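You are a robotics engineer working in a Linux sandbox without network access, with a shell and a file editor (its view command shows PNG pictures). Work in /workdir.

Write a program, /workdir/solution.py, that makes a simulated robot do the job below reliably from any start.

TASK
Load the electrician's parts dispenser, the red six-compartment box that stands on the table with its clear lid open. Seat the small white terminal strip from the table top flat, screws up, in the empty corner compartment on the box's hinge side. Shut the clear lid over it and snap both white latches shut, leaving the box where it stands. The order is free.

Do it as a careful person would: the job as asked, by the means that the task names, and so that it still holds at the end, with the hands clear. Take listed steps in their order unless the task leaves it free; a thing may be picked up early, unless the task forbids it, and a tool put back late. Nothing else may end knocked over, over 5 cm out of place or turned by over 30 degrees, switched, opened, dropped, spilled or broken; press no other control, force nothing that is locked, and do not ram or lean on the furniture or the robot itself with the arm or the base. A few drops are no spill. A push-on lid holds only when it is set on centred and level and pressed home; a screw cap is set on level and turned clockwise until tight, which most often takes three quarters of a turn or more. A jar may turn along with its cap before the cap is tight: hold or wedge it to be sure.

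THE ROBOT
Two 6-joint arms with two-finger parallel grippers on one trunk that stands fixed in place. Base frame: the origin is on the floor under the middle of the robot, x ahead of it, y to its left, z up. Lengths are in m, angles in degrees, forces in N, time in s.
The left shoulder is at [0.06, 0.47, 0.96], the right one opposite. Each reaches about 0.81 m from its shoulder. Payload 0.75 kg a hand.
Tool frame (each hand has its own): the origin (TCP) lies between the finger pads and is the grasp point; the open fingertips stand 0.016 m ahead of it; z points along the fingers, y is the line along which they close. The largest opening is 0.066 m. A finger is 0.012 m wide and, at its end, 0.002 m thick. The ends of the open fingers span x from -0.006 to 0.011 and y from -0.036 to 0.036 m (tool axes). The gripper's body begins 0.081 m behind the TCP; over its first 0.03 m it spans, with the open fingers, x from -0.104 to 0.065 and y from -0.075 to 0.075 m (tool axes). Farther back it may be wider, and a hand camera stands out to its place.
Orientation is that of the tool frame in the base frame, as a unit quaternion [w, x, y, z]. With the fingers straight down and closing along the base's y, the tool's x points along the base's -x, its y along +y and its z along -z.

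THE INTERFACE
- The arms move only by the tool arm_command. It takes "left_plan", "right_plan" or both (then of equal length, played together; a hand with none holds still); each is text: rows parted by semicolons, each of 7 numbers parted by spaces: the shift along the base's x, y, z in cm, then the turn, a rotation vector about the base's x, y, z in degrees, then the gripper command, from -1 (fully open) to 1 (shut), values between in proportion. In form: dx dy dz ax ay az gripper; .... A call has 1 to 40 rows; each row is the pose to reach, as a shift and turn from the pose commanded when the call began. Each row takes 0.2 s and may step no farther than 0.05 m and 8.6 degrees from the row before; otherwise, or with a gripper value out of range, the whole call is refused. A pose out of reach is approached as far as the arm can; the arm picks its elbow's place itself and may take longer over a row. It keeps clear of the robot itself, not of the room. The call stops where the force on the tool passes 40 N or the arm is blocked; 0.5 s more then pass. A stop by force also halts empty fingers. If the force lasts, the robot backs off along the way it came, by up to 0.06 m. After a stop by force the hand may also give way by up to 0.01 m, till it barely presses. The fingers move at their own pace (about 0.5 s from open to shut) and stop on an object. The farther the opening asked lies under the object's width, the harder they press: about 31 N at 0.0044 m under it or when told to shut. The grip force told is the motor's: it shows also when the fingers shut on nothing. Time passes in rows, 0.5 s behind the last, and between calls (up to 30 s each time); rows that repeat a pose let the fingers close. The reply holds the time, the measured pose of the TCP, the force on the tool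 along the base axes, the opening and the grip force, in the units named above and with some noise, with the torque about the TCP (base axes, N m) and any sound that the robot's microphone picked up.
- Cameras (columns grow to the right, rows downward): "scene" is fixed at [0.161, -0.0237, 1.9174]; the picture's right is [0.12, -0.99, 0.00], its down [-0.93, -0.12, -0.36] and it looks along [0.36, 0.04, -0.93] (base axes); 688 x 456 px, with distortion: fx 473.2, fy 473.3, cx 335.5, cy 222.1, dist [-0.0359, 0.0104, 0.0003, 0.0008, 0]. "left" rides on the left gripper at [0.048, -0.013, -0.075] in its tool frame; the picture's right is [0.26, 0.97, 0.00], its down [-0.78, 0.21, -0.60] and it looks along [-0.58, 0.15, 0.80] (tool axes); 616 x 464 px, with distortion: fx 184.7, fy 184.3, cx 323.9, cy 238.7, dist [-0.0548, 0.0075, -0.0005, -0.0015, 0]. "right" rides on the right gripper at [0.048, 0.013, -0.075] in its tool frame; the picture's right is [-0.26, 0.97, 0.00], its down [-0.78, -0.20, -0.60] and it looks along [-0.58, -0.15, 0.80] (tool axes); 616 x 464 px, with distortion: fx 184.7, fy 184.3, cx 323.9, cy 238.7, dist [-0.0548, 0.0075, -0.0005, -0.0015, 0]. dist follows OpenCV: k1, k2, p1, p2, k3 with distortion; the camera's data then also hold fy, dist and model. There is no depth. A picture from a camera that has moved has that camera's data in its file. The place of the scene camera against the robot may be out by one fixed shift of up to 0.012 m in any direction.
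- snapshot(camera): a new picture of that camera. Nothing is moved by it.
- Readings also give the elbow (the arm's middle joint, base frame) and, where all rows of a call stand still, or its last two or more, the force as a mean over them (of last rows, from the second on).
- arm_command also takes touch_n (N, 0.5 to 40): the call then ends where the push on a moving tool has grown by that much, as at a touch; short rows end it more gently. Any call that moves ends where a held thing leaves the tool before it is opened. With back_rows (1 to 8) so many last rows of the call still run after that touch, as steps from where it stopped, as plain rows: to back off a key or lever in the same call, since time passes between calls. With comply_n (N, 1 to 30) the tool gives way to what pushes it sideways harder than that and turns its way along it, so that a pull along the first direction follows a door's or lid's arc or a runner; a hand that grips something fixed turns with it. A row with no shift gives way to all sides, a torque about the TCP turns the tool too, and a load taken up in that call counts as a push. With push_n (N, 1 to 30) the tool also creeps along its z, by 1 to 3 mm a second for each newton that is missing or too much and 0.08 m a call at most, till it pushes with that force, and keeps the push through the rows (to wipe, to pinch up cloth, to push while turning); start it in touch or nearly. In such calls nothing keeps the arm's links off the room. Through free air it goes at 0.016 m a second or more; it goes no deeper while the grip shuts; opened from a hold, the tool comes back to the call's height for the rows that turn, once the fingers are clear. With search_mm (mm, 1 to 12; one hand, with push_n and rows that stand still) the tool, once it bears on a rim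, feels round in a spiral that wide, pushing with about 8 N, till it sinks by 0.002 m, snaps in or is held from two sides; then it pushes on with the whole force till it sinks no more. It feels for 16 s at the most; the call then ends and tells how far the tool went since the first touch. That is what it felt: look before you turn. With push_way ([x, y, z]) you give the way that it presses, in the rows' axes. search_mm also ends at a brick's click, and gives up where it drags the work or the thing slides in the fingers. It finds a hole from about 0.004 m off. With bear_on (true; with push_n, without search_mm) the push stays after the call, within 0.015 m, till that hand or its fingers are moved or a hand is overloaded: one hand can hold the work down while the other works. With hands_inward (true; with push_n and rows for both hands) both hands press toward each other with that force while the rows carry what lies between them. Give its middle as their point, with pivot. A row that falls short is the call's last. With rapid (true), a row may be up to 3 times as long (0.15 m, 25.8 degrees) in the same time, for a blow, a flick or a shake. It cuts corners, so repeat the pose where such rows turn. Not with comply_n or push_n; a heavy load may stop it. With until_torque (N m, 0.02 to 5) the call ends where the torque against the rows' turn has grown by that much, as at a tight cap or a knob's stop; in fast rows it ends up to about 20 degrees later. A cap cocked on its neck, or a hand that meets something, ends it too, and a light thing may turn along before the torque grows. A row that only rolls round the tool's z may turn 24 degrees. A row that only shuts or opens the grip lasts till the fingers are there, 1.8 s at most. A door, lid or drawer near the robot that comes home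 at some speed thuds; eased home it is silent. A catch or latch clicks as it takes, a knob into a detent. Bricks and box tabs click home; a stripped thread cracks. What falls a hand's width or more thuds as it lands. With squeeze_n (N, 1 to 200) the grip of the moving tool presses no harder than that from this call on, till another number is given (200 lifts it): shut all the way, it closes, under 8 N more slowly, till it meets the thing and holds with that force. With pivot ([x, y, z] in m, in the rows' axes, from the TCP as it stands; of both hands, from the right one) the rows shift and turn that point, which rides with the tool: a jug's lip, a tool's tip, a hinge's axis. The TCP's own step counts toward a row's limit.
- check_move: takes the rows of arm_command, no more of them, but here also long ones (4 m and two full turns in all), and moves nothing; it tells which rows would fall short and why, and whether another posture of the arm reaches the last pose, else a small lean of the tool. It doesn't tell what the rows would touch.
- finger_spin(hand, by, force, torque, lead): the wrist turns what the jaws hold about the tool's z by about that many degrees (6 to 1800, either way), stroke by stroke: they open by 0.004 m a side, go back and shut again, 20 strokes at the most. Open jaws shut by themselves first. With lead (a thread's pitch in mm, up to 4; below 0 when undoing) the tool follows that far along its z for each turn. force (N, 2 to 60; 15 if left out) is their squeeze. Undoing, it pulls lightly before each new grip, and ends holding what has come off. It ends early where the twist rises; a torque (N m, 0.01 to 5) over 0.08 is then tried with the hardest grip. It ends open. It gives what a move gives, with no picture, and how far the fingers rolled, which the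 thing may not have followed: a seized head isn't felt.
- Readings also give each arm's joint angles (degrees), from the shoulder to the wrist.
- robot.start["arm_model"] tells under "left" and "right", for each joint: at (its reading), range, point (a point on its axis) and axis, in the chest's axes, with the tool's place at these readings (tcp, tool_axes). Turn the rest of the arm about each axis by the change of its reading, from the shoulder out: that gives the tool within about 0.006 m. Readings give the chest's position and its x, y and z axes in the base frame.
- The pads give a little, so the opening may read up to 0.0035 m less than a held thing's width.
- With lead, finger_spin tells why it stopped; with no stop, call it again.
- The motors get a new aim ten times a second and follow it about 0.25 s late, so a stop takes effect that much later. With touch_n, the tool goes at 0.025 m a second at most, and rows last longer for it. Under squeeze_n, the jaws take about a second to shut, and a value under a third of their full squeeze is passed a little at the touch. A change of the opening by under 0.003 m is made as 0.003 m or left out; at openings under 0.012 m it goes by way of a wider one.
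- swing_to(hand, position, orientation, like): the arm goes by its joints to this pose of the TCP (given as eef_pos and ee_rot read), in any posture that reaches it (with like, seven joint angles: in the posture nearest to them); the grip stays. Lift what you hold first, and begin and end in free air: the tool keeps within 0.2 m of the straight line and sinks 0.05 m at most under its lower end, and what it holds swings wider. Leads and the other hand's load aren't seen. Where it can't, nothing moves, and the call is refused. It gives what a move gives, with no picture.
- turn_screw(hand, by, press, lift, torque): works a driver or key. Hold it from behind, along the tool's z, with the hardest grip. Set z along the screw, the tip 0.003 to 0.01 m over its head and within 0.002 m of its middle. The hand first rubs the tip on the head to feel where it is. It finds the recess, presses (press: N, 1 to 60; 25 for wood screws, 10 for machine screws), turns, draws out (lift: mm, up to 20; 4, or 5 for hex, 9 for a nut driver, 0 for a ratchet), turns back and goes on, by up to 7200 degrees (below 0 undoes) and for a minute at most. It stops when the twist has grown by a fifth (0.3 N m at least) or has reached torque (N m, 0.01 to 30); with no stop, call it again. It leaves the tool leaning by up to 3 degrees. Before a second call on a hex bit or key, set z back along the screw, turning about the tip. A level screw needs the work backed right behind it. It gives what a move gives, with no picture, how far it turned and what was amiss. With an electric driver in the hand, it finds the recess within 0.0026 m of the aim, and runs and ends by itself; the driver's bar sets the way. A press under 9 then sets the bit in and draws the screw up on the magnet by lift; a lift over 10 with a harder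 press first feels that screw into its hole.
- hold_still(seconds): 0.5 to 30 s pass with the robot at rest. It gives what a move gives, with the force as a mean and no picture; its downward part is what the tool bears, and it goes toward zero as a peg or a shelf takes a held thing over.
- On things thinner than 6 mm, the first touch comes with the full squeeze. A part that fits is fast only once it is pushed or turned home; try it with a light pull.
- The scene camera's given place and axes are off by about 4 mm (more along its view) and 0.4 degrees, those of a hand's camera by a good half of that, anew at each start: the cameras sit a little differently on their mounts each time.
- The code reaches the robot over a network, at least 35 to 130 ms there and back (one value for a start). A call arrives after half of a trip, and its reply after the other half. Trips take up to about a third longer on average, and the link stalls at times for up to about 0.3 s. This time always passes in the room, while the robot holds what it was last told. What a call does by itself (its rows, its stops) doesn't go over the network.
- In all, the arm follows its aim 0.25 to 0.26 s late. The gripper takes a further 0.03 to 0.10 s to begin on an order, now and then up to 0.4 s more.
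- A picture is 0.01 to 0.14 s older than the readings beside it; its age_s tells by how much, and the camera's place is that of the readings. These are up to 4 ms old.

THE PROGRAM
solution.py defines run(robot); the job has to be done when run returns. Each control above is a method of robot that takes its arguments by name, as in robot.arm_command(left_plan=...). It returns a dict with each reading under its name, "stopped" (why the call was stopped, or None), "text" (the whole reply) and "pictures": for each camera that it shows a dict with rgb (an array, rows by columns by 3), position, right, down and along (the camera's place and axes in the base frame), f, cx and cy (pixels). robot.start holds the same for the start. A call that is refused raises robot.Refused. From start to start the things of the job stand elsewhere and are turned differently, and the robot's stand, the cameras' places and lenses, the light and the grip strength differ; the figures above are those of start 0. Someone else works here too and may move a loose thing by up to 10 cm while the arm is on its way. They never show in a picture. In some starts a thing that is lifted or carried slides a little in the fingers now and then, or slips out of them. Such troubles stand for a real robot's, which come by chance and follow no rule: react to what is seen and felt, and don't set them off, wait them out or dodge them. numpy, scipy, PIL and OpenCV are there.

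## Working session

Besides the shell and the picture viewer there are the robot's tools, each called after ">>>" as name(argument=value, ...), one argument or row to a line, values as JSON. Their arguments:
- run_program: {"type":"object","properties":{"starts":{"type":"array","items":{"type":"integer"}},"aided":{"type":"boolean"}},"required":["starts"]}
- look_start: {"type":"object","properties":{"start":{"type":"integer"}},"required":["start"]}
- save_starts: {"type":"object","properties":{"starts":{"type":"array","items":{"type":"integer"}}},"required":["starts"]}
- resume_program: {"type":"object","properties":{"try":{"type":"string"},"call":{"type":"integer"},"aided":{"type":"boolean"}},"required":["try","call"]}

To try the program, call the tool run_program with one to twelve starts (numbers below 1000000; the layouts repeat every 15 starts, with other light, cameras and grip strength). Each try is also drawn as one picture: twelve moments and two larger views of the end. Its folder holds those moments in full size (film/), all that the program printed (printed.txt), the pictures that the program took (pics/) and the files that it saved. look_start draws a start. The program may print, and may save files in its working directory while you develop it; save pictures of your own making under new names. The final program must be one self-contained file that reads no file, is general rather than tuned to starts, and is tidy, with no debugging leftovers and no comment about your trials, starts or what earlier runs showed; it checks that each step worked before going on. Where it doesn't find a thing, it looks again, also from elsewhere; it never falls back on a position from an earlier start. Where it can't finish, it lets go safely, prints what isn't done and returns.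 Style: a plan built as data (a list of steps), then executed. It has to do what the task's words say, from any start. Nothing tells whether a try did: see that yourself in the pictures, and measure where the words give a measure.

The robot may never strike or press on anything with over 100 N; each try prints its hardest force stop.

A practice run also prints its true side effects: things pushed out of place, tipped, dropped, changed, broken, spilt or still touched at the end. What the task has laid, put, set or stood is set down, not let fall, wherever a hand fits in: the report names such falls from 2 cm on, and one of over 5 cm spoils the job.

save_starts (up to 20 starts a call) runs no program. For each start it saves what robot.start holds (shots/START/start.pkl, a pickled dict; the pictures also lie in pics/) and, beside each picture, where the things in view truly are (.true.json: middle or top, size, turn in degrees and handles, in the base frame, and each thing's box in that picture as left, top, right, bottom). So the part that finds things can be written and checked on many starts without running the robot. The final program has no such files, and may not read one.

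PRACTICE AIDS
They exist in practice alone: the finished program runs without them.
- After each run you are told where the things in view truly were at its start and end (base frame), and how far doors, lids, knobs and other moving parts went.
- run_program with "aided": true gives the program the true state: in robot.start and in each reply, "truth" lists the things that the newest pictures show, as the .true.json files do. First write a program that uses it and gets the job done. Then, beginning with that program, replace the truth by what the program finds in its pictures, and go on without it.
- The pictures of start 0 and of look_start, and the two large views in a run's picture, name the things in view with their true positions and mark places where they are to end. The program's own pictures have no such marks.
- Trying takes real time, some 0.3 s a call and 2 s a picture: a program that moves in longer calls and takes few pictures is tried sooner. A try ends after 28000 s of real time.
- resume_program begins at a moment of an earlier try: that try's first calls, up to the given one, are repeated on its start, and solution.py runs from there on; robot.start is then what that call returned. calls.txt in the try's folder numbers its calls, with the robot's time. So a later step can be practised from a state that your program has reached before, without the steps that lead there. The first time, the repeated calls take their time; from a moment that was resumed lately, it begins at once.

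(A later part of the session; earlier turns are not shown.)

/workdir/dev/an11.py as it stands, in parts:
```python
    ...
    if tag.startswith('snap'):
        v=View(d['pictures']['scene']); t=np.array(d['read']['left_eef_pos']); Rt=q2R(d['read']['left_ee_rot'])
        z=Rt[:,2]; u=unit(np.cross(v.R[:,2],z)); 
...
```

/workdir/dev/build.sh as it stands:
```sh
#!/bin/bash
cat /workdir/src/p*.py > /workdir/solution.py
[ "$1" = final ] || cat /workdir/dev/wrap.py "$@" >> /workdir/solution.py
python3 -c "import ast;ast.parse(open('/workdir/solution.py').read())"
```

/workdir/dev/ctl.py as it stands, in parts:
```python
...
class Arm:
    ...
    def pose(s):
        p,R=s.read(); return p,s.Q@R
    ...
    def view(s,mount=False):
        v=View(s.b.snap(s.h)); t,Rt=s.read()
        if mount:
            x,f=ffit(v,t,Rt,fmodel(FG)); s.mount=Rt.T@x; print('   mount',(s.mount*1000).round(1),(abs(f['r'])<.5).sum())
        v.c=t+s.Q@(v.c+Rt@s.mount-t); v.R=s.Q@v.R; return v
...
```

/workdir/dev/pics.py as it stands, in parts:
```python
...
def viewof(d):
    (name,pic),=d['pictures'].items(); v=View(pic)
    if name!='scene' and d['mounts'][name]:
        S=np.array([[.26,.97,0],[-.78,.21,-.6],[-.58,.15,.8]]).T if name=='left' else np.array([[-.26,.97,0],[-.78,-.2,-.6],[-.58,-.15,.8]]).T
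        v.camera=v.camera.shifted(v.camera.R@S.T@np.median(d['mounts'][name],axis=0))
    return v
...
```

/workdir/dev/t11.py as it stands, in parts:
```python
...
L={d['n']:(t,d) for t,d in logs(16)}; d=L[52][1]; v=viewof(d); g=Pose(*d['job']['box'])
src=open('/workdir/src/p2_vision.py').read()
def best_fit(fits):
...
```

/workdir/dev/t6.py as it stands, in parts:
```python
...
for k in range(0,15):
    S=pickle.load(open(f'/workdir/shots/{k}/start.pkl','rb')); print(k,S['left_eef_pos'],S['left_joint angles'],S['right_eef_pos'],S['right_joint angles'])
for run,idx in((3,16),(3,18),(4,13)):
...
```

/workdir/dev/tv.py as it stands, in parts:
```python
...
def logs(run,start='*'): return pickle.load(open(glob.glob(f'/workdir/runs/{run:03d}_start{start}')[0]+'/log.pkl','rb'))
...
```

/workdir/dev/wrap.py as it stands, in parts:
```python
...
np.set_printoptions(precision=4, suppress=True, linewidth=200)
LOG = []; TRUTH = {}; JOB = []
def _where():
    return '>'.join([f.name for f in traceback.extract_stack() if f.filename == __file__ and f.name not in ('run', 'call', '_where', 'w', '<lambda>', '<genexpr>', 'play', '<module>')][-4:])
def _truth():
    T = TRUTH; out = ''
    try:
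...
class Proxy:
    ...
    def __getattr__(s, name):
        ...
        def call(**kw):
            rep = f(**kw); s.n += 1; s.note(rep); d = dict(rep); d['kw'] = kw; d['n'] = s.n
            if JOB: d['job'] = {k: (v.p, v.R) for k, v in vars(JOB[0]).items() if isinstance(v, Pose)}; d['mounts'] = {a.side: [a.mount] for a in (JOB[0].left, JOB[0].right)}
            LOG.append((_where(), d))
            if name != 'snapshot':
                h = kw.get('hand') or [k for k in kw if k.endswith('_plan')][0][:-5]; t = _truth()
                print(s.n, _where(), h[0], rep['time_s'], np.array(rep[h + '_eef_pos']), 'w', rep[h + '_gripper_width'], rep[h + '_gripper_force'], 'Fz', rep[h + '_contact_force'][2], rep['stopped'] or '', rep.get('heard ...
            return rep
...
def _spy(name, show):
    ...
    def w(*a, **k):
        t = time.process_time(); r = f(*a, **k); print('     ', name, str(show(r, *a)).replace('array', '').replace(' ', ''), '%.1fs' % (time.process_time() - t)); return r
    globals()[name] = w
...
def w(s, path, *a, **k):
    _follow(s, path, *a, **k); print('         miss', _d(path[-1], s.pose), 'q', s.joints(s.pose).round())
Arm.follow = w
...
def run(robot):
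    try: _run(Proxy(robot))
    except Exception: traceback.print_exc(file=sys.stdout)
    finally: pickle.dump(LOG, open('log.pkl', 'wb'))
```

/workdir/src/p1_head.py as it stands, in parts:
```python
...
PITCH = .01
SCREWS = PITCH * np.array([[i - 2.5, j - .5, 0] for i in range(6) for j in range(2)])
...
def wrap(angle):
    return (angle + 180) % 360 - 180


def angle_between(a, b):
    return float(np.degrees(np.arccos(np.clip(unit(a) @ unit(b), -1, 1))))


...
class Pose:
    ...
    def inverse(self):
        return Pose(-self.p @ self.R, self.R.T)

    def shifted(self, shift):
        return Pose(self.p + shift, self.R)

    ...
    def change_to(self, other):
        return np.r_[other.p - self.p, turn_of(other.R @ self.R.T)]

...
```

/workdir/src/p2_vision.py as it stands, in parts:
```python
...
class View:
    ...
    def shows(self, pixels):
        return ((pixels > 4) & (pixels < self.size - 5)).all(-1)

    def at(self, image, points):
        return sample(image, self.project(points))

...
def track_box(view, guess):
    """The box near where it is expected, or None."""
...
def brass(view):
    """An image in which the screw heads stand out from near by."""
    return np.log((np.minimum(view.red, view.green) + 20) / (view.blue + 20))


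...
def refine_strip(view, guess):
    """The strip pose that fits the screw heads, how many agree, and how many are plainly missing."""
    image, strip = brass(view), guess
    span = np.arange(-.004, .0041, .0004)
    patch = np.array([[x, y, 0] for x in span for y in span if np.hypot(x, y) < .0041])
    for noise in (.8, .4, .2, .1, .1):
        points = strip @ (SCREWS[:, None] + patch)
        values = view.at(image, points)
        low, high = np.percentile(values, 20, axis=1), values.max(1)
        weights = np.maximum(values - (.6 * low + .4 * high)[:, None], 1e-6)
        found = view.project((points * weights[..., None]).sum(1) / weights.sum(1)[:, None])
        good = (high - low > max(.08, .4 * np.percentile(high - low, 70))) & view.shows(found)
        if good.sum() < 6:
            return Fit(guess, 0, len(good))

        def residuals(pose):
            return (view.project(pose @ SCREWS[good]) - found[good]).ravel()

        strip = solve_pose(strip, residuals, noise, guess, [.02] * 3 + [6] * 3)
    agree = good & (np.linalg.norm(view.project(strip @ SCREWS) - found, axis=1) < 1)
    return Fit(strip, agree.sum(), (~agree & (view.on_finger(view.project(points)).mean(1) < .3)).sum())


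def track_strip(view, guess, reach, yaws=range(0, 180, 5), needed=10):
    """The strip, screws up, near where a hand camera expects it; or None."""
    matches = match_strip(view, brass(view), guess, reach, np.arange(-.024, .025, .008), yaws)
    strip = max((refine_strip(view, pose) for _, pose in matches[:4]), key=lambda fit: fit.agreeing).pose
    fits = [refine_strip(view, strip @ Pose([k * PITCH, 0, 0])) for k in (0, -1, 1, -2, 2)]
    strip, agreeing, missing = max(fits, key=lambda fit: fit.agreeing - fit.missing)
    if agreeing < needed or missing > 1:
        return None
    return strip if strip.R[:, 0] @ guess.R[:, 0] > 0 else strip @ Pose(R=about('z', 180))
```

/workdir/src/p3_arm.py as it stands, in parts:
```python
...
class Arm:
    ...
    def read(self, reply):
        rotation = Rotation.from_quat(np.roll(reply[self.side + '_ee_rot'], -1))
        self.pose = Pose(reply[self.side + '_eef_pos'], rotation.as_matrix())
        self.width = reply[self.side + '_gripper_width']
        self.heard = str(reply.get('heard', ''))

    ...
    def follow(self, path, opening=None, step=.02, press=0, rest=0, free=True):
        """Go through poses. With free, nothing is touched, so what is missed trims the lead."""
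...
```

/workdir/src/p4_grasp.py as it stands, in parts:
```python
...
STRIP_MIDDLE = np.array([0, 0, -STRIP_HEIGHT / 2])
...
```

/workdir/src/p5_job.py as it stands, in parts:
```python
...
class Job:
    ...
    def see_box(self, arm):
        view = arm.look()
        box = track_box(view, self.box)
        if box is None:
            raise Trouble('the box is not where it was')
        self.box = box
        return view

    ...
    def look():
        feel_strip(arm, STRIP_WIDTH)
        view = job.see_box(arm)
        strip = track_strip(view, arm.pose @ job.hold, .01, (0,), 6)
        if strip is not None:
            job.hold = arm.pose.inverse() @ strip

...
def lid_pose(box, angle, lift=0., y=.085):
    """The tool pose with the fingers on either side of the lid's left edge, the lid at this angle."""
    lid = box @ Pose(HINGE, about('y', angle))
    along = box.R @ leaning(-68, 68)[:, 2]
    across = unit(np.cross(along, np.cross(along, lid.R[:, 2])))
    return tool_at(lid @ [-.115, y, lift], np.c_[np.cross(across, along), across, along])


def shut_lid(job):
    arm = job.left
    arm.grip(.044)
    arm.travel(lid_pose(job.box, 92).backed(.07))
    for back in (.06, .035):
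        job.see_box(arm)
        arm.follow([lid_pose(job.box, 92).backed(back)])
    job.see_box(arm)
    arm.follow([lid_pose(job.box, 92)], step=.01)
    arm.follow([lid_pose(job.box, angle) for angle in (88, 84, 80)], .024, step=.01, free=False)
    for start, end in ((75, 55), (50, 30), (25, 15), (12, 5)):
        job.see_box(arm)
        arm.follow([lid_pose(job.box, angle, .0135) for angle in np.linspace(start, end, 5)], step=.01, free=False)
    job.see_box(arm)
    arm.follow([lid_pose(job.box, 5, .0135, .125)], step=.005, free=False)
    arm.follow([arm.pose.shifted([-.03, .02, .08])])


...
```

```bash
cd /workdir; cat dev/tv.py dev/pics.py; cat runs/017_start1/printed.txt | cut -c1-260 | tail -120
```

```text
import sys,pickle,glob,json,time
exec(''.join(open(f).read() for f in sorted(glob.glob('/workdir/src/p*.py'))))
np.set_printoptions(precision=4,suppress=True,linewidth=170)
def things(k):
    T={}
    for f in glob.glob(f'/workdir/shots/{k}/pics/*.true.json'):
        for x in json.load(open(f))['things']: T[x['name']]=x
    return T
def logs(run,start='*'): return pickle.load(open(glob.glob(f'/workdir/runs/{run:03d}_start{start}')[0]+'/log.pkl','rb'))
def draw(v,P,img=None,col=(0,255,0),S=2,r=4):
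    if img is None: img=cv2.resize(np.clip(v.rgb,0,255).astype(np.uint8),None,fx=S,fy=S,interpolation=cv2.INTER_CUBIC)
    for p in v.project(P): cv2.circle(img,(int((p[0]+.5)*S*4),int((p[1]+.5)*S*4)),r,col,-1,cv2.LINE_AA,2)
    return img
def savemont(ims,cols,out='/tmp/m.png'):
    h=max(i.shape[0] for i in ims); w=max(i.shape[1] for i in ims)
    W=np.zeros((h*((len(ims)+cols-1)//cols),w*cols,3),np.uint8)
    for k,i in enumerate(ims): W[k//cols*h:k//cols*h+i.shape[0],k%cols*w:k%cols*w+i.shape[1]]=i
    cv2.imwrite(out,W[...,::-1])
class Fake:
    def __init__(s,k): s.start=pickle.load(open(f'/workdir/shots/{k}/start.pkl','rb'))
def layout(k):
    T=things(k); s=T['terminal strip']; g=np.array(T['empty corner of the wiring compartment box']['top']); R=about('y',5.9)
    return Pose(g-R@[CELL_X,-CELL_Y,FLOOR],R),Pose([*s['centre'][:2],.895],about('z',s['yaw']))
from tv import *
# pics.py run n n n ... : pictures by call number, with the box as the job knew it
def viewof(d):
    (name,pic),=d['pictures'].items(); v=View(pic)
    if name!='scene' and d['mounts'][name]:
        S=np.array([[.26,.97,0],[-.78,.21,-.6],[-.58,.15,.8]]).T if name=='left' else np.array([[-.26,.97,0],[-.78,-.2,-.6],[-.58,-.15,.8]]).T
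        v.camera=v.camera.shifted(v.camera.R@S.T@np.median(d['mounts'][name],axis=0))
    return v
if __name__=='__main__':
    L={d['n']:(t,d) for t,d in logs(int(sys.argv[1]),os.environ.get('S','*'))} if (os:=__import__('os')) else 0
    ims=[]; a=sys.argv[2:]; S=float(os.environ.get('Z',1.5))
    for n in map(int,a):
        t,d=L[n]; v=viewof(d); nx=L.get(n+1,L[n])[1]['job']; im=draw(v,np.zeros((0,3)),S=S)
        if not os.environ.get('RAW'):
            if 'box' in nx: b=Pose(*nx['box']); draw(v,b@visible_edges(v,b)[0],im,S=S)
            if 'strip' in nx: draw(v,Pose(*nx['strip'])@SCREWS,im,(0,0,255),S=S)
        cv2.putText(im,f'{n} {t}',(5,18),0,.6,(0,0,255),2); ims.append(im)
    savemont(ims,int(os.environ.get('C',2)))
27 stage_strip>lower>follow r 43.4 [ 0.4661 -0.02    0.9063] w 0.0168 29.9 Fz -2.8    | box [0.586 0.173 0.929] [0.  5.9 0. ] ang 91.9,45.5,45.3 strip [ 0.462 -0.007  0.898] inbox [-120. -180.  -43.] y-81.0 t2
         miss [-0.1 -1.4 -1.4 -0.1  0.3  0.1] q [ 40.  47.  50.  25.  72. 115.]
28 stage_strip>lower>follow r 44.2 [ 0.4656 -0.0197  0.9013] w 0.0168 30.6 Fz 5.1    | box [0.586 0.173 0.929] [0.  5.9 0. ] ang 91.9,45.5,45.3 strip [ 0.462 -0.007  0.892] inbox [-120. -180.  -49.] y-81.0 t2
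         miss [-0.6 -1.1 -2.4 -0.4  0.4  0.1] q [ 40.  47.  50.  25.  71. 115.]
29 stage_strip>lower>follow r 45.0 [ 0.4654 -0.0194  0.8992] w 0.0168 29.8 Fz 6.4    | box [0.586 0.173 0.929] [0.  5.9 0. ] ang 91.9,45.5,45.3 strip [ 0.462 -0.007  0.89 ] inbox [-119. -180.  -51.] y-81.0 t2
         miss [-0.8 -0.8 -0.5 -0.3  0.3 -0.2] q [ 40.  47.  51.  25.  71. 115.]
30 stage_strip>lower>follow r 45.8 [ 0.4655 -0.0182  0.8974] w 0.0168 29.8 Fz 5.5    | box [0.586 0.173 0.929] [0.  5.9 0. ] ang 91.9,45.5,45.3 strip [ 0.462 -0.005  0.889] inbox [-119. -178.  -52.] y-81.0 t2
         miss [-0.7  0.4  1.7  0.2  0.4 -0.2] q [ 40.  48.  51.  26.  70. 114.]
31 stage_strip>lower>follow r 46.5 [ 0.4661 -0.0176  0.8962] w 0.0168 30.1 Fz 14.8    | box [0.586 0.173 0.929] [0.  5.9 0. ] ang 91.9,45.5,45.3 strip [ 0.462 -0.005  0.888] inbox [-119. -178.  -53.] y-81.0 t1
         miss [-0.1  1.   4.5  0.4  0.1 -0. ] q [ 40.  48.  51.  26.  69. 114.]
32 stage_strip>lower>follow r 47.3 [ 0.4669 -0.0167  0.8961] w 0.0168 30.2 Fz 14.7    | box [0.586 0.173 0.929] [0.  5.9 0. ] ang 91.9,45.5,45.3 strip [ 0.463 -0.004  0.888] inbox [-118. -177.  -53.] y-81.0 t1
         miss [ 0.7  1.9  8.4  0.8 -0.2 -0.2] q [ 40.  47.  51.  26.  69. 114.]
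33 stage_strip>follow r 48.1 [ 0.467  -0.0166  0.8961] w 0.0168 29.8 Fz 14.6   
         miss [ 0.1  0.1  0.  -0.1 -0.1  0.1] q [ 40.  48.  51.  26.  69. 114.]
34 stage_strip>grip r 49.6 [ 0.4699 -0.0175  0.895 ] w 0.0389 0.0 Fz 6.8    | box [0.586 0.173 0.929] [0.  5.9 0. ] ang 91.9,45.5,45.3 strip [ 0.463 -0.004  0.887] inbox [-118. -177.  -54.] y-81.0 t0
35 stage_strip>follow r 51.6 [ 0.4791 -0.0638  0.986 ] w 0.0399 0.1 Fz -8.5   
         miss [ 0.8 -0.3  2.6 -0.  -0.1  0.2] q [ 36.  40.  48.  25.  80. 114.]
      track_strip (([-2.5,-0.2,-0.1,1.1,1.2,0.3]),([12,0]),'inbox',([-123.4,-185.1,-38.3])) 2.1s
37 hover>park>travel>swing r 55.7 [ 0.2754 -0.3128  1.1691] w 0.0399 0.0 Fz 9.7   
38 hover>park>travel>swing r 57.9 [ 0.3249 -0.4698  1.1684] w 0.0399 0.1 Fz 5.3   
39 hover>park>travel>swing r 58.8 [ 0.3029 -0.47    1.1598] w 0.0399 0.0 Fz 11.9   
40 pick_strip>hover>travel>swing l 59.9 [0.2727 0.3125 1.1691] w 0.066 0.1 Fz 10.4   
41 pick_strip>hover>travel>swing l 62.0 [0.2521 0.2886 1.1685] w 0.066 0.0 Fz 9.6   
42 pick_strip>hover>travel>swing l 63.8 [0.4549 0.028  0.9971] w 0.066 0.1 Fz -4.5   
43 pick_strip>hover>follow l 64.5 [0.4559 0.0243 0.9889] w 0.066 0.0 Fz -5.3   
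         miss [ 0.5 -0.4  0.6 -0.  -0.4 -0.1] q [ 44.  36.  54.  16.  70. 141.]
      track_strip (([5.6,7.7,-8.6,2.9,-3.6,-1.5]),([12,0]),'inbox',([-116.6,-177.4,-46.9])) 2.3s
45 pick_strip>hover>follow l 67.9 [0.4565 0.0283 0.979 ] w 0.066 0.0 Fz 3.2   
         miss [ 0.7  0.6 -1.7  0.1  0.2 -0.1] q [ 44.  35.  56.  12.  68. 140.]
      track_strip (([-0.4,-0.8,1.2,1.8,0.4,-0.1]),([12,0]),'inbox',([-117.1,-177.9,-45.6])) 2.3s
47 pick_strip>take>follow l 72.0 [0.4614 0.0079 0.9373] w 0.0399 0.1 Fz -2.1   
         miss [-0.4  1.6  0.9 -0.1  0.  -0.2] q [ 46.  42.  52.  10.  67. 141.]
      track_strip (([-1.6,-2.3,1.,-1.,-0.2,-0.1]),([12,0]),'inbox',([-118.7,-180.3,-44.6])) 0.4s
49 pick_strip>take>follow l 73.7 [ 0.4595 -0.0034  0.909 ] w 0.0399 0.0 Fz 3.3   
         miss [-3.5  0.9 -5.2  0.5  0.9  0.4] q [ 47.  45.  52.  11.  64. 141.]
      track_strip (([-1.6,-1.5,0.4,-0.3,0.4,-0.1]),([12,0]),'inbox',([-120.4,-181.8,-44.3])) 0.4s
51 pick_strip>take>follow l 75.3 [ 0.463  -0.0161  0.8909] w 0.0399 0.1 Fz -1.0   
         miss [-1.4 -1.1 -0.6  0.1  0.2 -0.1] q [ 47.  49.  49.  11.  63. 141.]
      track_strip (([-1.,-1.2,0.7,0.2,-0.5,-0.1]),([12,0]),'inbox',([-121.3,-182.9,-43.6])) 0.4s
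53 pick_strip>take>grip l 77.4 [ 0.4638 -0.0174  0.8912] w 0.0168 29.0 Fz 1.7    | box [0.586 0.173 0.929] [0.  5.9 0. ] ang 91.9,45.5,45.3 strip [ 0.464 -0.004  0.888] inbox [-117. -177.  -53.] y-80.0 t0
54 seat_strip>follow l 81.3 [0.6212 0.1076 0.9811] w 0.0168 30.2 Fz -6.5    | box [0.586 0.173 0.929] [0.  5.9 0. ] ang 91.9,45.5,45.3 strip [0.615 0.118 0.971] inbox [ 25. -55.  45.] y-39.0 t10
         miss [-0.8  0.9 -0.9  0.5 -0.   0.4] q [ 32.  51.  29.   4.  69. 171.]
      track_box (([-1.,-1.2,0.7,-0.3,-0.6,0.8]),([95,18]),([3.3,4.,0.6])) 0.5s
      track_strip None 0.2s
56 seat_strip>follow l 83.4 [0.632  0.0981 0.9609] w 0.0168 29.7 Fz -4.3    | box [0.586 0.173 0.929] [0.  5.9 0. ] ang 91.9,45.5,45.3 strip [0.625 0.108 0.951] inbox [ 37. -65.  26.] y-38.0 t11
         miss [ 0.4  0.3 -1.2  0.1 -0.1  0.1] q [ 32.  58.  20.   4.  71. 172.]
      track_box (([-0.9,-1.6,0.,-0.,-0.2,0.]),([97,15]),([3.3,3.9,0.6])) 0.5s
      track_strip None 0.3s
58 seat_strip>follow l 85.5 [0.6313 0.0972 0.952 ] w 0.0168 29.8 Fz 0.8    | box [0.586 0.173 0.929] [0.  5.9 0. ] ang 91.9,45.5,45.3 strip [0.625 0.107 0.943] inbox [ 37. -66.  18.] y-38.0 t10
         miss [ 1.2  0.5 -0.2 -0.1 -0.1 -0.1] q [ 32.  59.  20.   4.  71. 172.]
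      track_box (([-0.3,-0.5,-0.1,0.1,0.,-0.1]),([101,10]),([3.4,3.9,0.6])) 0.4s
      track_strip None 0.2s
60 seat_strip>follow l 87.5 [0.6308 0.0973 0.945 ] w 0.0168 29.8 Fz 2.2    | box [0.586 0.173 0.929] [0.  5.9 0. ] ang 91.9,45.5,45.3 strip [0.624 0.108 0.936] inbox [ 37. -65.  11.] y-38.0 t10
         miss [ 1.6  0.7  1.1 -0.3 -0.2  0.1] q [ 32.  57.  25.   4.  68. 172.]
      track_box (([-0.5,-0.4,0.2,0.1,-0.,-0.2]),([99,11]),([3.5,3.9,0.4])) 0.5s
      track_strip None 0.3s
62 seat_strip>lower>follow l 89.2 [0.6276 0.0952 0.9355] w 0.0168 30.1 Fz 1.3    | box [0.586 0.173 0.929] [0.  5.9 0. ] ang 91.9,45.5,45.3 strip [0.621 0.106 0.926] inbox [ 35. -67.   1.] y-38.0 t10
         miss [-0.2 -1.3 -0.6 -0.2  0.1 -0.1] q [ 32.  56.  29.   4.  65. 172.]
63 seat_strip>lower>follow l 90.0 [0.6268 0.0958 0.932 ] w 0.0168 30.4 Fz 1.6    | box [0.586 0.173 0.929] [0.  5.9 0. ] ang 91.9,45.5,45.3 strip [0.62  0.106 0.923] inbox [ 34. -67.  -2.] y-38.0 t10
         miss [-0.7 -0.9 -0.1 -0.1  0.1  0.1] q [ 32.  55.  31.   4.  64. 172.]
64 seat_strip>lower>follow l 90.8 [0.6282 0.0981 0.9276] w 0.0168 30.5 Fz 1.8    | box [0.586 0.173 0.929] [0.  5.9 0. ] ang 91.9,45.5,45.3 strip [0.622 0.109 0.918] inbox [ 37. -64.  -7.] y-38.0 t10
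         miss [ 0.9  1.1 -0.5 -0.1 -0.2 -0. ] q [ 32.  54.  33.   4.  62. 171.]
65 seat_strip>lower>follow l 91.5 [0.6251 0.0956 0.9206] w 0.0168 29.9 Fz 0.9    | box [0.586 0.173 0.929] [0.  5.9 0. ] ang 91.9,45.5,45.3 strip [0.619 0.106 0.911] inbox [ 35. -67. -14.] y-38.0 t10
         miss [-1.9 -1.6 -3.6  0.2 -0.  -0.1] q [ 33.  54.  35.   4.  61. 172.]
66 seat_strip>lower>follow l 92.3 [0.629  0.0963 0.9244] w 0.0168 29.9 Fz -1.0    | box [0.586 0.174 0.929] [-0.   5.9  0.5] ang 91.9,45.5,45.3 strip [0.623 0.107 0.915] inbox [ 37. -67. -10.] y-38.0 t11
         miss [ 2.3 -1.1  4.2 -0.5 -0.6  0.3] q [ 32.  54.  34.   4.  61. 172.]
67 seat_strip>lower>follow l 93.1 [0.6267 0.0982 0.9151] w 0.0168 30.0 Fz 0.3    | box [0.587 0.174 0.929] [-0.   5.9  0.9] ang 91.9,45.5,45.3 strip [0.621 0.109 0.906] inbox [ 35. -66. -19.] y-38.0 t10
         miss [ 0.2  0.5 -1.1 -0.2  0.   0.3] q [ 32.  54.  37.   4.  60. 172.]
68 seat_strip>lower>follow l 93.9 [0.6265 0.0986 0.9112] w 0.0168 31.1 Fz 0.8    | box [0.587 0.174 0.929] [-0.   5.9  0.9] ang 91.9,45.5,45.3 strip [0.621 0.109 0.902] inbox [ 36. -66. -23.] y-38.0 t10
         miss [ 0.3  0.7 -1.  -0.2 -0.1  0.3] q [ 32.  53.  38.   4.  58. 172.]
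69 seat_strip>lower>follow l 94.9 [0.6264 0.0974 0.9103] w 0.0168 29.8 Fz 2.0    | box [0.586 0.173 0.929] [0.4 4.9 0.9] ang 91.9,45.5,45.3 strip [0.62  0.108 0.901] inbox [ 35. -66. -24.] y-38.0 t10
         miss [ 0.5 -0.8  2.1  0.   0.  -0. ] q [ 32.  54.  37.   4.  59. 171.]
70 seat_strip>lower>follow l 95.6 [0.6263 0.0965 0.9105] w 0.0168 29.8 Fz 2.0    | box [0.586 0.174 0.928] [-0.   5.5  0.5] ang 91.9,45.5,45.3 strip [0.621 0.107 0.901] inbox [ 37. -67. -24.] y-38.0 t10
         miss [ 0.6 -1.9  6.3 -0.4 -0.7 -0.2] q [ 32.  53.  39.   4.  57. 171.]
      track_box (([-0.6,-2.4,-0.1,0.3,-0.4,-0.2]),([76,6]),([3.8,3.5,0.1])) 0.4s
      track_strip (([-0.6,0.4,-2.,-1.5,-2.4,0.3]),([12,0]),'inbox',([36.5,-67.1,-23.2])) 0.3s
72 seat_strip>follow l 97.3 [0.626  0.0965 0.9106] w 0.0168 29.8 Fz 1.5    | box [0.586 0.174 0.928] [-0.   5.5  0.5] ang 92.0,45.5,45.3 strip [0.62  0.107 0.901] inbox [ 36. -67. -24.] y-38.0 t10
         miss [-1.6  0.9 -0.1 -0.  -0.1 -0. ] q [ 32.  53.  39.   4.  57. 171.]
73 seat_strip>grip l 98.9 [0.6249 0.0956 0.9117] w 0.0248 0.1 Fz -5.5    | box [0.587 0.175 0.928] [-0.   5.5  0.5] ang 92.0,45.5,45.3 strip [0.621 0.107 0.895] inbox [ 36. -68. -30.] y-40.0 t6
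75 seat_strip>follow l 101.2 [0.5983 0.1189 0.9732] w 0.0248 0.1 Fz 1.9   
         miss [-0.2  1.4  0.9  0.   0.3  0.4] q [ 32.  41.  50.   4.  59. 171.]
      track_box (([3.4,5.4,-0.6,-0.3,0.2,-0.]),([143,11]),([3.5,3.7,0.1])) 0.5s
77 shut_lid>grip l 103.5 [0.5974 0.1198 0.9731] w 0.0439 0.1 Fz -1.3   
78 shut_lid>travel>swing l 105.3 [0.2857 0.3283 1.169 ] w 0.0439 0.0 Fz 7.5   
79 shut_lid>travel>swing l 107.0 [0.3223 0.4787 1.1697] w 0.0439 0.0 Fz 2.8   
80 shut_lid>travel>swing l 109.0 [0.6391 0.3253 1.0859] w 0.0439 0.1 Fz -4.3   
      track_box (([-9.7,3.4,-19.,0.9,2.9,-0.1]),([190,57]),([4.4,6.6,-0.1])) 0.6s
82 shut_lid>follow l 110.8 [0.644  0.3145 1.0456] w 0.0439 0.1 Fz -0.3   
         miss [-0.3 -1.3 -8.7  0.5  1.1 -0.2] q [-1. 37. 57. 60. 72. 95.]
      track_box (([-0.4,-2.2,-0.2,-0.1,-0.1,-0.3]),([200,55]),([4.2,6.5,-0.4])) 0.6s
84 shut_lid>follow l 112.5 [0.6551 0.2923 1.0474] w 0.0439 0.0 Fz -3.7   
         miss [ 3.4 -0.6  5.4  0.2 -1.3  0.2] q [ 1. 39. 54. 61. 70. 95.]
      track_box (([1.5,0.2,1.9,0.2,-0.3,0.]),([178,60]),([4.5,6.2,-0.4])) 0.4s
86 shut_lid>follow l 114.4 [0.6641 0.262  1.0327] w 0.0439 0.1 Fz -3.3   
         miss [ 1.2 -1.5  4.5 -0.1 -0.8 -0. ] q [ 4. 42. 51. 61. 67. 96.]
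87 shut_lid>follow l 115.8 [0.6382 0.2642 1.0301] w 0.0238 0.7 Fz 0.7    | box [0.586 0.173 0.928] [1.8 2.7 0.5] ang 85.4,45.5,45.3 strip [0.621 0.106 0.894] inbox [ 36. -68. -30.] y-40.0 t3
         miss [-1.1  0.4  0.9  0.2  0.2  0.2] q [ 4. 36. 63. 62. 65. 81.]
      track_box (([-4.1,-2.3,0.4,1.8,-3.6,-0.5]),([199,43]),([6.3,2.6,-0.6])) 0.6s
89 shut_lid>follow l 118.3 [0.5939 0.2604 1.0282] w 0.0238 0.1 Fz -0.3    | box [0.584 0.173 0.927] [3.2 0.  0.9] ang 66.4,45.5,45.3 strip [0.62  0.106 0.893] inbox [ 35. -70. -31.] y-40.0 t3
         miss [ 0.2  1.5  1.6  0.1 -0.2  0.1] q [ 6. 25. 80. 65. 59. 48.]
      track_box (([-3.1,-2.3,-0.4,1.2,-1.7,-0.7]),([234,29]),([7.5,0.9,-1.2])) 0.5s
91 shut_lid>follow l 120.7 [0.5506 0.26   1.0001] w 0.0238 0.1 Fz -3.0    | box [0.584 0.173 0.927] [3.2 0.  0.9] ang 38.8,45.6,45.3 strip [0.62  0.106 0.893] inbox [ 35. -70. -31.] y-40.0 t3
         miss [ 0.3  1.1  2.8 -0.1 -0.   0. ] q [ 6. 19. 95. 71. 55. 15.]
      track_box (([-2.7,-3.2,0.6,-0.1,-0.1,-0.5]),([294,58]),([7.4,0.7,-1.7])) 0.5s
93 shut_lid>follow l 123.3 [0.5338 0.2613 0.976 ] w 0.0238 0.2 Fz -3.5    | box [0.584 0.173 0.927] [3.2 0.  0.9] ang 19.3,45.6,45.3 strip [0.62  0.106 0.893] inbox [ 35. -70. -31.] y-40.0 t3
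         miss [ 0.3  1.6  3.9 -0.2 -0.3  0.3] q [  6.  19. 102.  75.  53.  -6.]
      track_box None 0.6s
Traceback (most recent call last):
  File "solution.py", line 1031, in run
    try: _run(Proxy(robot))
         ~~~~^^^^^^^^^^^^^^
  File "solution.py", line 975, in run
    step(job)
    ~~~~^^^^^
  File "solution.py", line 928, in shut_lid
    job.see_box(arm)
    ~~~~~~~~~~~^^^^^
  File "solution.py", line 769, in see_box
    raise Trouble('the box is not where it was')
<run_path>.Trouble: the box is not where it was
```

```bash
cd /workdir/dev; Z=1.2 C=2 python3 pics.py 17 57 71 76 90 92 94; cat ../runs/017_start1/calls.txt | tail -12 | cut -c1-150
```

```text
83 110.8 s snapshot
84 112.5 s arm_command
85 112.5 s snapshot
86 114.4 s arm_command
87 115.8 s arm_command
88 115.8 s snapshot
89 118.3 s arm_command
90 118.3 s snapshot
91 120.7 s arm_command
92 120.8 s snapshot
93 123.3 s arm_command
94 123.3 s snapshot
```

View /tmp/m.png

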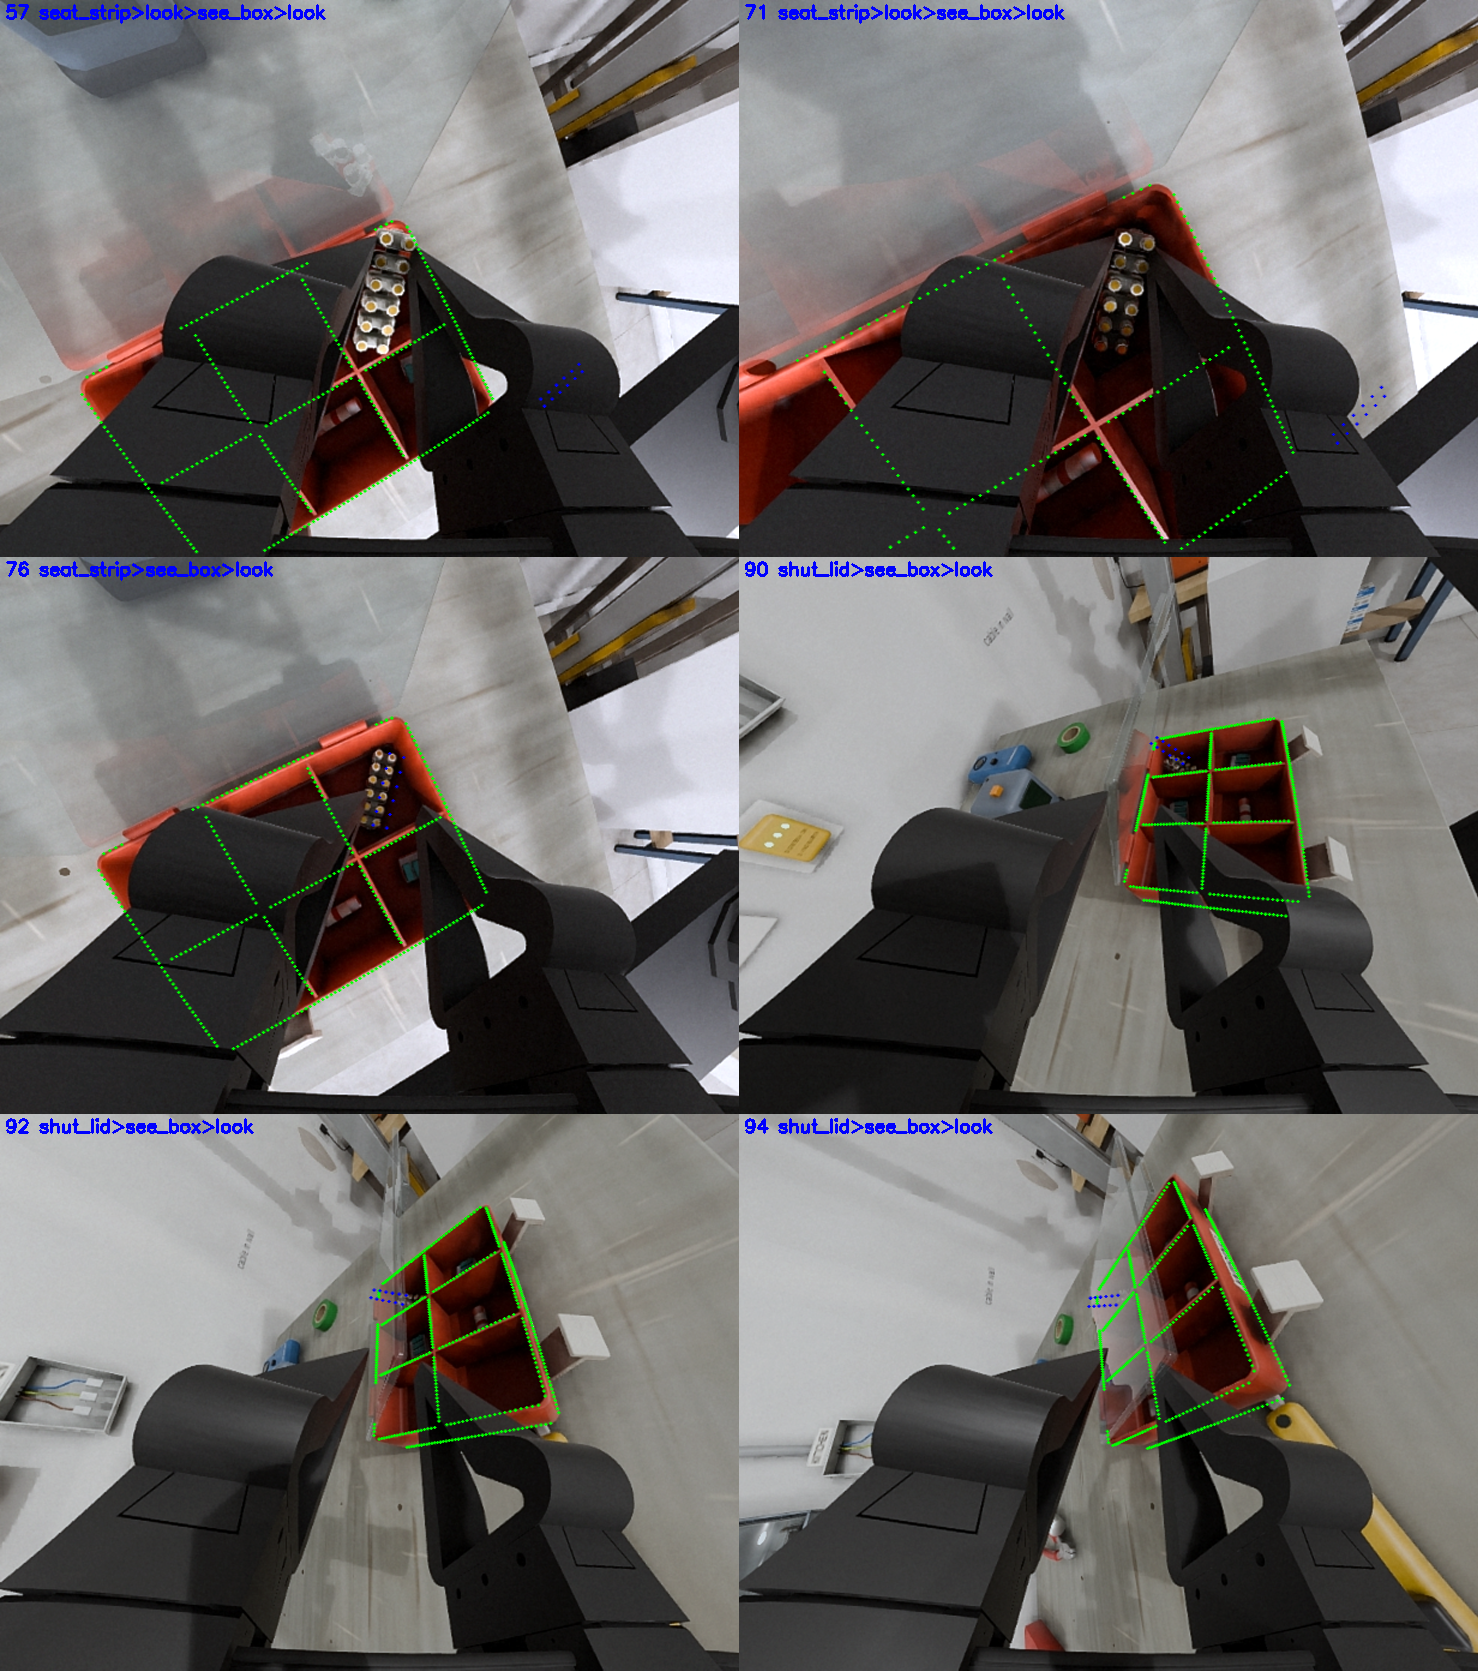

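```bash
cd /workdir; python3 - <<'E'
import re
p='src/p2_vision.py'; s=open(p).read()
s=s.replace("good = (high - low > max(.08, .4 * np.percentile(high - low, 70))) & view.shows(found)","good = (high - low > max(.07, .15 * np.percentile(high - low, 70))) & view.shows(found)")
s=s.replace("""    strip = max((refine_strip(view, pose) for _, pose in matches[:4]), key=lambda fit: fit.agreeing).pose
""","""    starts = [guess] + [pose for _, pose in matches[:4]]
    strip = max((refine_strip(view, pose) for pose in starts), key=lambda fit: fit.agreeing).pose
""")
open(p,'w').write(s)
E
cat > dev/t14.py <<'E'
from pics import *
import tv
L=logs(17)
D={d['n']:(t,d) for t,d in L}
for t,d in L:
    if 'pictures' in d and d['pictures'] and 'left' in d['pictures'] and d['n'] in (44,46,48,50,52,55,57,59,61,71,74,76):
        v=viewof(d); j=d['job']; prev=D[d['n']-1][1]
        tool=Pose(prev['left_eef_pos'],Rotation.from_quat(np.roll(prev['left_ee_rot'],-1)).as_matrix())
        g=tool@Pose(*j['hold']) if 55<=d['n']<=74 else Pose(*j['strip'])
        r=track_strip(v,g,.01,(0,),6)
        b=Pose(*D[d['n']+1][1]['job']['box'])
        print(d['n'],r and ((g.change_to(r)*[1e3,1e3,1e3,1,1,1]).round(1),refine_strip(v,r)[1:],(b.inverse()@r@STRIP_MIDDLE*1000).round(1), angle_between(r.R[:,2],b.R[:,2])))
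        if r:
            span = np.arange(-.004, .0041, .0004)
            patch = np.array([[x, y, 0] for x in span for y in span if np.hypot(x, y) < .0041])
            for k in (-1,0,1):
                vals=v.at(brass(v),r@Pose([k*PITCH,0,0])@(SCREWS[:,None]+patch)); print('    ',k,(vals.max(1)-np.percentile(vals,20,axis=1)).round(2), refine_strip(v,r@Pose([k*PITCH,0,0]))[1:])
E
cd dev; python3 t14.py
```

```text
44 (array([ 5.6,  7.7, -8.6,  2.9, -3.6, -1.5]), (np.int64(12), np.int64(0)), array([-116.5, -177.4,  -46.9]), 8.296556597486296)
     -1 [0.03 0.03 0.44 0.51 0.43 0.51 0.41 0.41 0.42 0.45 0.34 0.4 ] (np.int64(10), np.int64(2))
     0 [0.44 0.51 0.43 0.51 0.41 0.41 0.42 0.45 0.34 0.4  0.4  0.28] (np.int64(12), np.int64(0))
     1 [0.43 0.51 0.41 0.41 0.42 0.45 0.34 0.4  0.4  0.28 0.02 0.02] (np.int64(10), np.int64(2))
46 (array([-0.4, -0.8,  1.3,  1.8,  0.4, -0.1]), (np.int64(12), np.int64(0)), array([-117.1, -177.9,  -45.6]), 7.962998997520127)
     -1 [0.03 0.03 0.51 0.53 0.63 0.55 0.52 0.5  0.4  0.47 0.51 0.53] (np.int64(10), np.int64(2))
     0 [0.51 0.53 0.63 0.55 0.52 0.5  0.4  0.47 0.51 0.53 0.41 0.48] (np.int64(12), np.int64(0))
     1 [0.63 0.55 0.52 0.5  0.4  0.47 0.51 0.53 0.41 0.48 0.02 0.02] (np.int64(10), np.int64(2))
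48 (array([-1.6, -2.4,  1. , -1. , -0.2, -0.1]), (np.int64(12), np.int64(0)), array([-118.7, -180.3,  -44.6]), 8.07761086444717)
     -1 [0.03 0.03 0.83 0.76 0.84 0.79 0.37 0.74 0.73 0.72 0.7  0.66] (np.int64(10), np.int64(2))
     0 [0.83 0.76 0.84 0.79 0.37 0.74 0.73 0.72 0.7  0.66 0.69 0.68] (np.int64(12), np.int64(0))
     1 [0.84 0.79 0.37 0.74 0.73 0.72 0.7  0.66 0.69 0.68 0.01 0.02] (np.int64(10), np.int64(2))
50 (array([-1.6, -1.5,  0.4, -0.3,  0.4, -0.1]), (np.int64(12), np.int64(0)), array([-120.4, -181.8,  -44.3]), 7.652992900821194)
     -1 [0.03 0.03 1.12 0.94 1.03 0.88 0.99 1.12 0.93 1.01 0.78 0.9 ] (np.int64(10), np.int64(2))
     0 [1.12 0.94 1.03 0.88 0.99 1.12 0.93 1.01 0.78 0.9  0.88 0.84] (np.int64(12), np.int64(0))
     1 [1.03 0.88 0.99 1.12 0.93 1.01 0.78 0.9  0.88 0.84 0.02 0.02] (np.int64(10), np.int64(2))
52 (array([-1. , -1.2,  0.7,  0.2, -0.5, -0.1]), (np.int64(12), np.int64(0)), array([-121.3, -182.9,  -43.5]), 8.10972616184453)
     -1 [0.04 0.04 0.96 1.13 1.39 1.22 1.16 1.08 0.65 0.88 0.98 0.87] (np.int64(10), np.int64(2))
     0 [0.96 1.13 1.39 1.22 1.16 1.08 0.65 0.88 0.98 0.87 1.06 1.  ] (np.int64(12), np.int64(0))
     1 [1.39 1.22 1.16 1.08 0.65 0.88 0.98 0.87 1.06 1.   0.03 0.02] (np.int64(10), np.int64(2))
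55 (array([ 1.4, -0.3, -1.7, -3. , -2.7,  0.2]), (np.int64(11), np.int64(1)), array([ 24.6, -56.7,  46.3]), 14.215509179238666)
     -1 [0.77 0.38 1.3  1.27 1.09 0.88 1.1  1.17 0.79 0.64 0.61 0.43] (np.int64(10), np.int64(2))
     0 [1.3  1.27 1.09 0.88 1.1  1.17 0.79 0.64 0.61 0.43 0.53 0.28] (np.int64(11), np.int64(1))
     1 [1.09 0.88 1.1  1.17 0.79 0.64 0.61 0.43 0.53 0.28 0.27 0.39] (np.int64(9), np.int64(3))
57 (array([ 0.8, -0.4, -1.8, -2.7, -2.7,  0.2]), (np.int64(11), np.int64(1)), array([ 37.1, -66.2,  27. ]), 14.328895156071933)
     -1 [0.32 0.04 1.13 1.23 1.14 0.92 1.11 1.13 0.76 0.59 0.59 0.38] (np.int64(10), np.int64(2))
     0 [1.13 1.23 1.14 0.92 1.11 1.13 0.76 0.59 0.59 0.38 0.51 0.26] (np.int64(11), np.int64(1))
     1 [1.14 0.92 1.11 1.13 0.76 0.59 0.59 0.38 0.51 0.26 0.33 0.28] (np.int64(9), np.int64(3))
59 (array([ 1.1, -0.3, -2.1, -2.9, -2.6,  0.2]), (np.int64(11), np.int64(1)), array([ 37.5, -66.9,  18.2]), 13.782509705911067)
     -1 [0.37 0.34 1.16 1.26 1.16 0.91 1.1  1.08 0.78 0.63 0.57 0.39] (np.int64(10), np.int64(2))
     0 [1.16 1.26 1.16 0.91 1.1  1.08 0.78 0.63 0.57 0.39 0.52 0.39] (np.int64(11), np.int64(1))
     1 [1.16 0.91 1.1  1.08 0.78 0.63 0.57 0.39 0.52 0.39 0.29 0.37] (np.int64(9), np.int64(3))
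61 (array([ 0.7, -0.4, -1.8, -2.2, -2.6,  0.1]), (np.int64(11), np.int64(1)), array([ 37.9, -66.7,  11.4]), 13.41607495947609)
     -1 [0.51 0.72 1.2  1.22 1.15 0.93 1.03 1.17 0.76 0.61 0.58 0.38] (np.int64(10), np.int64(2))
     0 [1.2  1.22 1.15 0.93 1.03 1.17 0.76 0.61 0.58 0.38 0.53 0.36] (np.int64(11), np.int64(1))
     1 [1.15 0.93 1.03 1.17 0.76 0.61 0.58 0.38 0.53 0.36 0.38 0.31] (np.int64(9), np.int64(3))
71 (array([ 0.7, -0.6, -1.7, -1.5, -2.3,  0.3]), (np.int64(12), np.int64(0)), array([ 36.5, -67.1, -23.2]), 13.057467623703808)
     -1 [0.39 0.33 1.21 1.32 1.25 0.95 1.17 1.26 1.04 1.1  1.19 1.09] (np.int64(10), np.int64(2))
     0 [1.21 1.32 1.25 0.95 1.17 1.26 1.04 1.1  1.19 1.09 0.71 0.82] (np.int64(12), np.int64(0))
     1 [1.25 0.95 1.17 1.26 1.04 1.1  1.19 1.09 0.71 0.82 0.09 0.21] (np.int64(10), np.int64(0))
74 (array([ 5.1, -0.7, -7. ,  8.3, 10.2, -1.3]), (np.int64(12), np.int64(0)), array([ 37.8, -67.1, -29.1]), 0.16192416371610557)
     -1 [0.44 0.2  1.33 1.45 1.18 1.22 1.22 1.27 1.14 1.32 0.96 1.08] (np.int64(10), np.int64(2))
     0 [1.33 1.45 1.18 1.22 1.22 1.27 1.14 1.32 0.96 1.08 0.88 1.07] (np.int64(12), np.int64(0))
     1 [1.18 1.22 1.22 1.27 1.14 1.32 0.96 1.08 0.88 1.07 0.14 0.19] (np.int64(10), np.int64(0))
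76 (array([ 5.8,  3.9, -8.2,  8.3, 10.3, -1.3]), (np.int64(12), np.int64(0)), array([ 36.6, -68.7, -29.4]), 0.3783091100581226)
     -1 [0.15 0.57 0.65 0.54 0.66 0.69 0.73 0.62 0.62 0.67 0.56 0.71] (np.int64(10), np.int64(2))
     0 [0.65 0.54 0.66 0.69 0.73 0.62 0.62 0.67 0.56 0.71 0.74 0.71] (np.int64(12), np.int64(0))
     1 [0.66 0.69 0.73 0.62 0.62 0.67 0.56 0.71 0.74 0.71 0.13 0.14] (np.int64(11), np.int64(1))
```

```bash
cd /workdir; python3 - <<'E'
p='src/p5_job.py'; s=open(p).read()
s=s.replace("""    for start, end in ((75, 55), (50, 30), (25, 15), (12, 5)):
        job.see_box(arm)
        arm.follow([lid_pose(job.box, angle, .0135) for angle in np.linspace(start, end, 5)], step=.01, free=False)
    job.see_box(arm)
""","""    for start, end in ((75, 55), (50, 35), (30, 5)):
        job.box = track_box(arm.look(), job.box) or job.box
        arm.follow([lid_pose(job.box, angle, .0135) for angle in np.linspace(start, end, 6)], step=.01, free=False)
    arm.look()
""")
s=s.replace("""    arm.follow([arm.pose.shifted([-.03, .02, .08])])
""","""    arm.look()
    arm.follow([arm.pose.shifted([-.03, .02, .08])])
    arm.look()
""")
open(p,'w').write(s)
p='dev/wrap.py'; s=open(p).read()
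s=s.replace("LOG = []; TRUTH = {}; JOB = []\n","""LOG = []; TRUTH = {}; JOB = []
_TRACE = open('trace.txt', 'w'); _print = print
def _log(*a): _print(*a, file=_TRACE, flush=True)
def print(*a): _log('>>>>', *a); _print(*a)
""")
s=s.replace("print(s.n,","_log(s.n,").replace("print('     ', name","_log('     ', name").replace("print('         miss'","_log('         miss'")
s=s.replace("traceback.print_exc(file=sys.stdout)","print(traceback.format_exc()[-700:])")
open(p,'w').write(s)
E
dev/build.sh
```

```text
(no output)
```

>>> run_program(
  starts=[1],
  aided=true,
)

```text
start 1: the program ran to its end; ended at 80 s after 54 calls; force stops 0; side effects: wiring box was pushed out of place; terminal strip is still touched; wiring box right latch does not stay where it was left; picture: runs/018_start1/film.png
truly, at the start (base frame, m): terminal strip middle [0.451, -0.051, 0.887], turned -106.0 degrees; empty corner of the wiring compartment box top [0.616, 0.109, 0.888], turned -90.0 degrees; wiring compartment box lid middle [0.67, 0.174, 0.995], turned to 91.9 degrees (shut 0.0, open 92.0); wiring compartment box left latch middle [0.498, 0.235, 0.928], turned to 45.5 degrees (shut 0.0, open 80.0); wiring compartment box right latch middle [0.499, 0.111, 0.928], turned to 45.3 degrees (shut 0.0, open 80.0); voltage pen switch middle [0.498, 0.372, 0.903], slid to 0.0 (shut 0.0, open 0.01); voltage pen middle [0.51, 0.331, 0.889], turned -74.0 degrees; cartridge fuse middle [0.548, 0.176, 0.899], turned -87.0 degrees; wiring compartment box middle [0.583, 0.174, 0.908], turned -90.0 degrees; wire connector middle [0.553, 0.105, 0.9], turned -97.0 degrees; cartridge fuse middle [0.617, 0.236, 0.892], turned -88.0 degrees
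truly, at the end (base frame, m): terminal strip middle [0.621, 0.108, 0.949], turned -33.0 degrees; empty corner of the wiring compartment box top [0.708, 0.173, 0.884], turned -67.0 degrees; wiring compartment box lid middle [0.714, 0.246, 0.996], turned to 84.9 degrees (shut 0.0, open 92.0); wiring compartment box right latch middle [0.595, 0.128, 0.912], turned to 47.1 degrees (shut 0.0, open 80.0); wire connector middle [0.651, 0.143, 0.89], turned -85.0 degrees; wiring compartment box middle [0.651, 0.219, 0.901], turned -67.0 degrees; wire connector middle [0.685, 0.229, 0.89], turned -63.0 degrees; cartridge fuse middle [0.66, 0.291, 0.889], turned -65.0 degrees; cross-line laser switch middle [0.835, 0.178, 0.975], slid to 0.0 (shut 0.0, open 0.024); cross-line laser middle [0.85, 0.17, 0.925], turned -90.0 degrees; socket parts drawer middle [0.574, 0.207, 0.749], slid to 0.0 (shut 0.0, open 0.372); insulating tape middle [0.84, -0.01, 0.889], turned -90.0 degrees; voltage pen middle [0.51, 0.331, 0.889], turned -74.0 degrees; voltage pen switch middle [0.498, 0.372, 0.903], slid to 0.0 (shut 0.0, open 0.01); cable gland middle [0.95, 0.2, 0.895], turned -180.0 degrees; cable detector middle [1.03, 0.03, 0.896], turned -90.0 degrees
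truly, parts that move: wiring compartment box lid turns from 0 (shut) to 92 (open) degrees: 91.9 at the start, 84.9 to 91.9 on the way, 84.9 at the end; wiring compartment box left latch turns from 0 (shut) to 80 (open) degrees: 45.5 at the start, 45.5 to 46.3 on the way, 46.3 at the end; wiring compartment box right latch turns from 0 (shut) to 80 (open) degrees: 45.3 at the start, 45.3 to 47.1 on the way, 47.1 at the end; voltage pen switch slides from 0 (shut) to 10 (open) mm: 0 at the start, 0 to 0 on the way, 0 at the end; cross-line laser switch slides from 0 (shut) to 24 (open) mm: 0 at the start, 0 to 0 on the way, 0 at the end; socket parts drawer slides from 0 (shut) to 372 (open) mm: 0 at the start, 0 to 0 on the way, 0 at the end
Traceback (most recent call last):
  File "solution.py", line 1037, in run
    try: _run(Proxy(robot))
         ~~~~^^^^^^^^^^^^^^
  File "solution.py", line 978, in run
    step(job)
    ~~~~^^^^^
  File "solution.py", line 897, in seat_strip
    look()
    ~~~~^^
  File "solution.py", line 890, in look
    view = job.see_box(arm)
  File "solution.py", line 770, in see_box
    raise Trouble('the box is not where it was')
<run_path>.Trouble: the box is not where it was
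```

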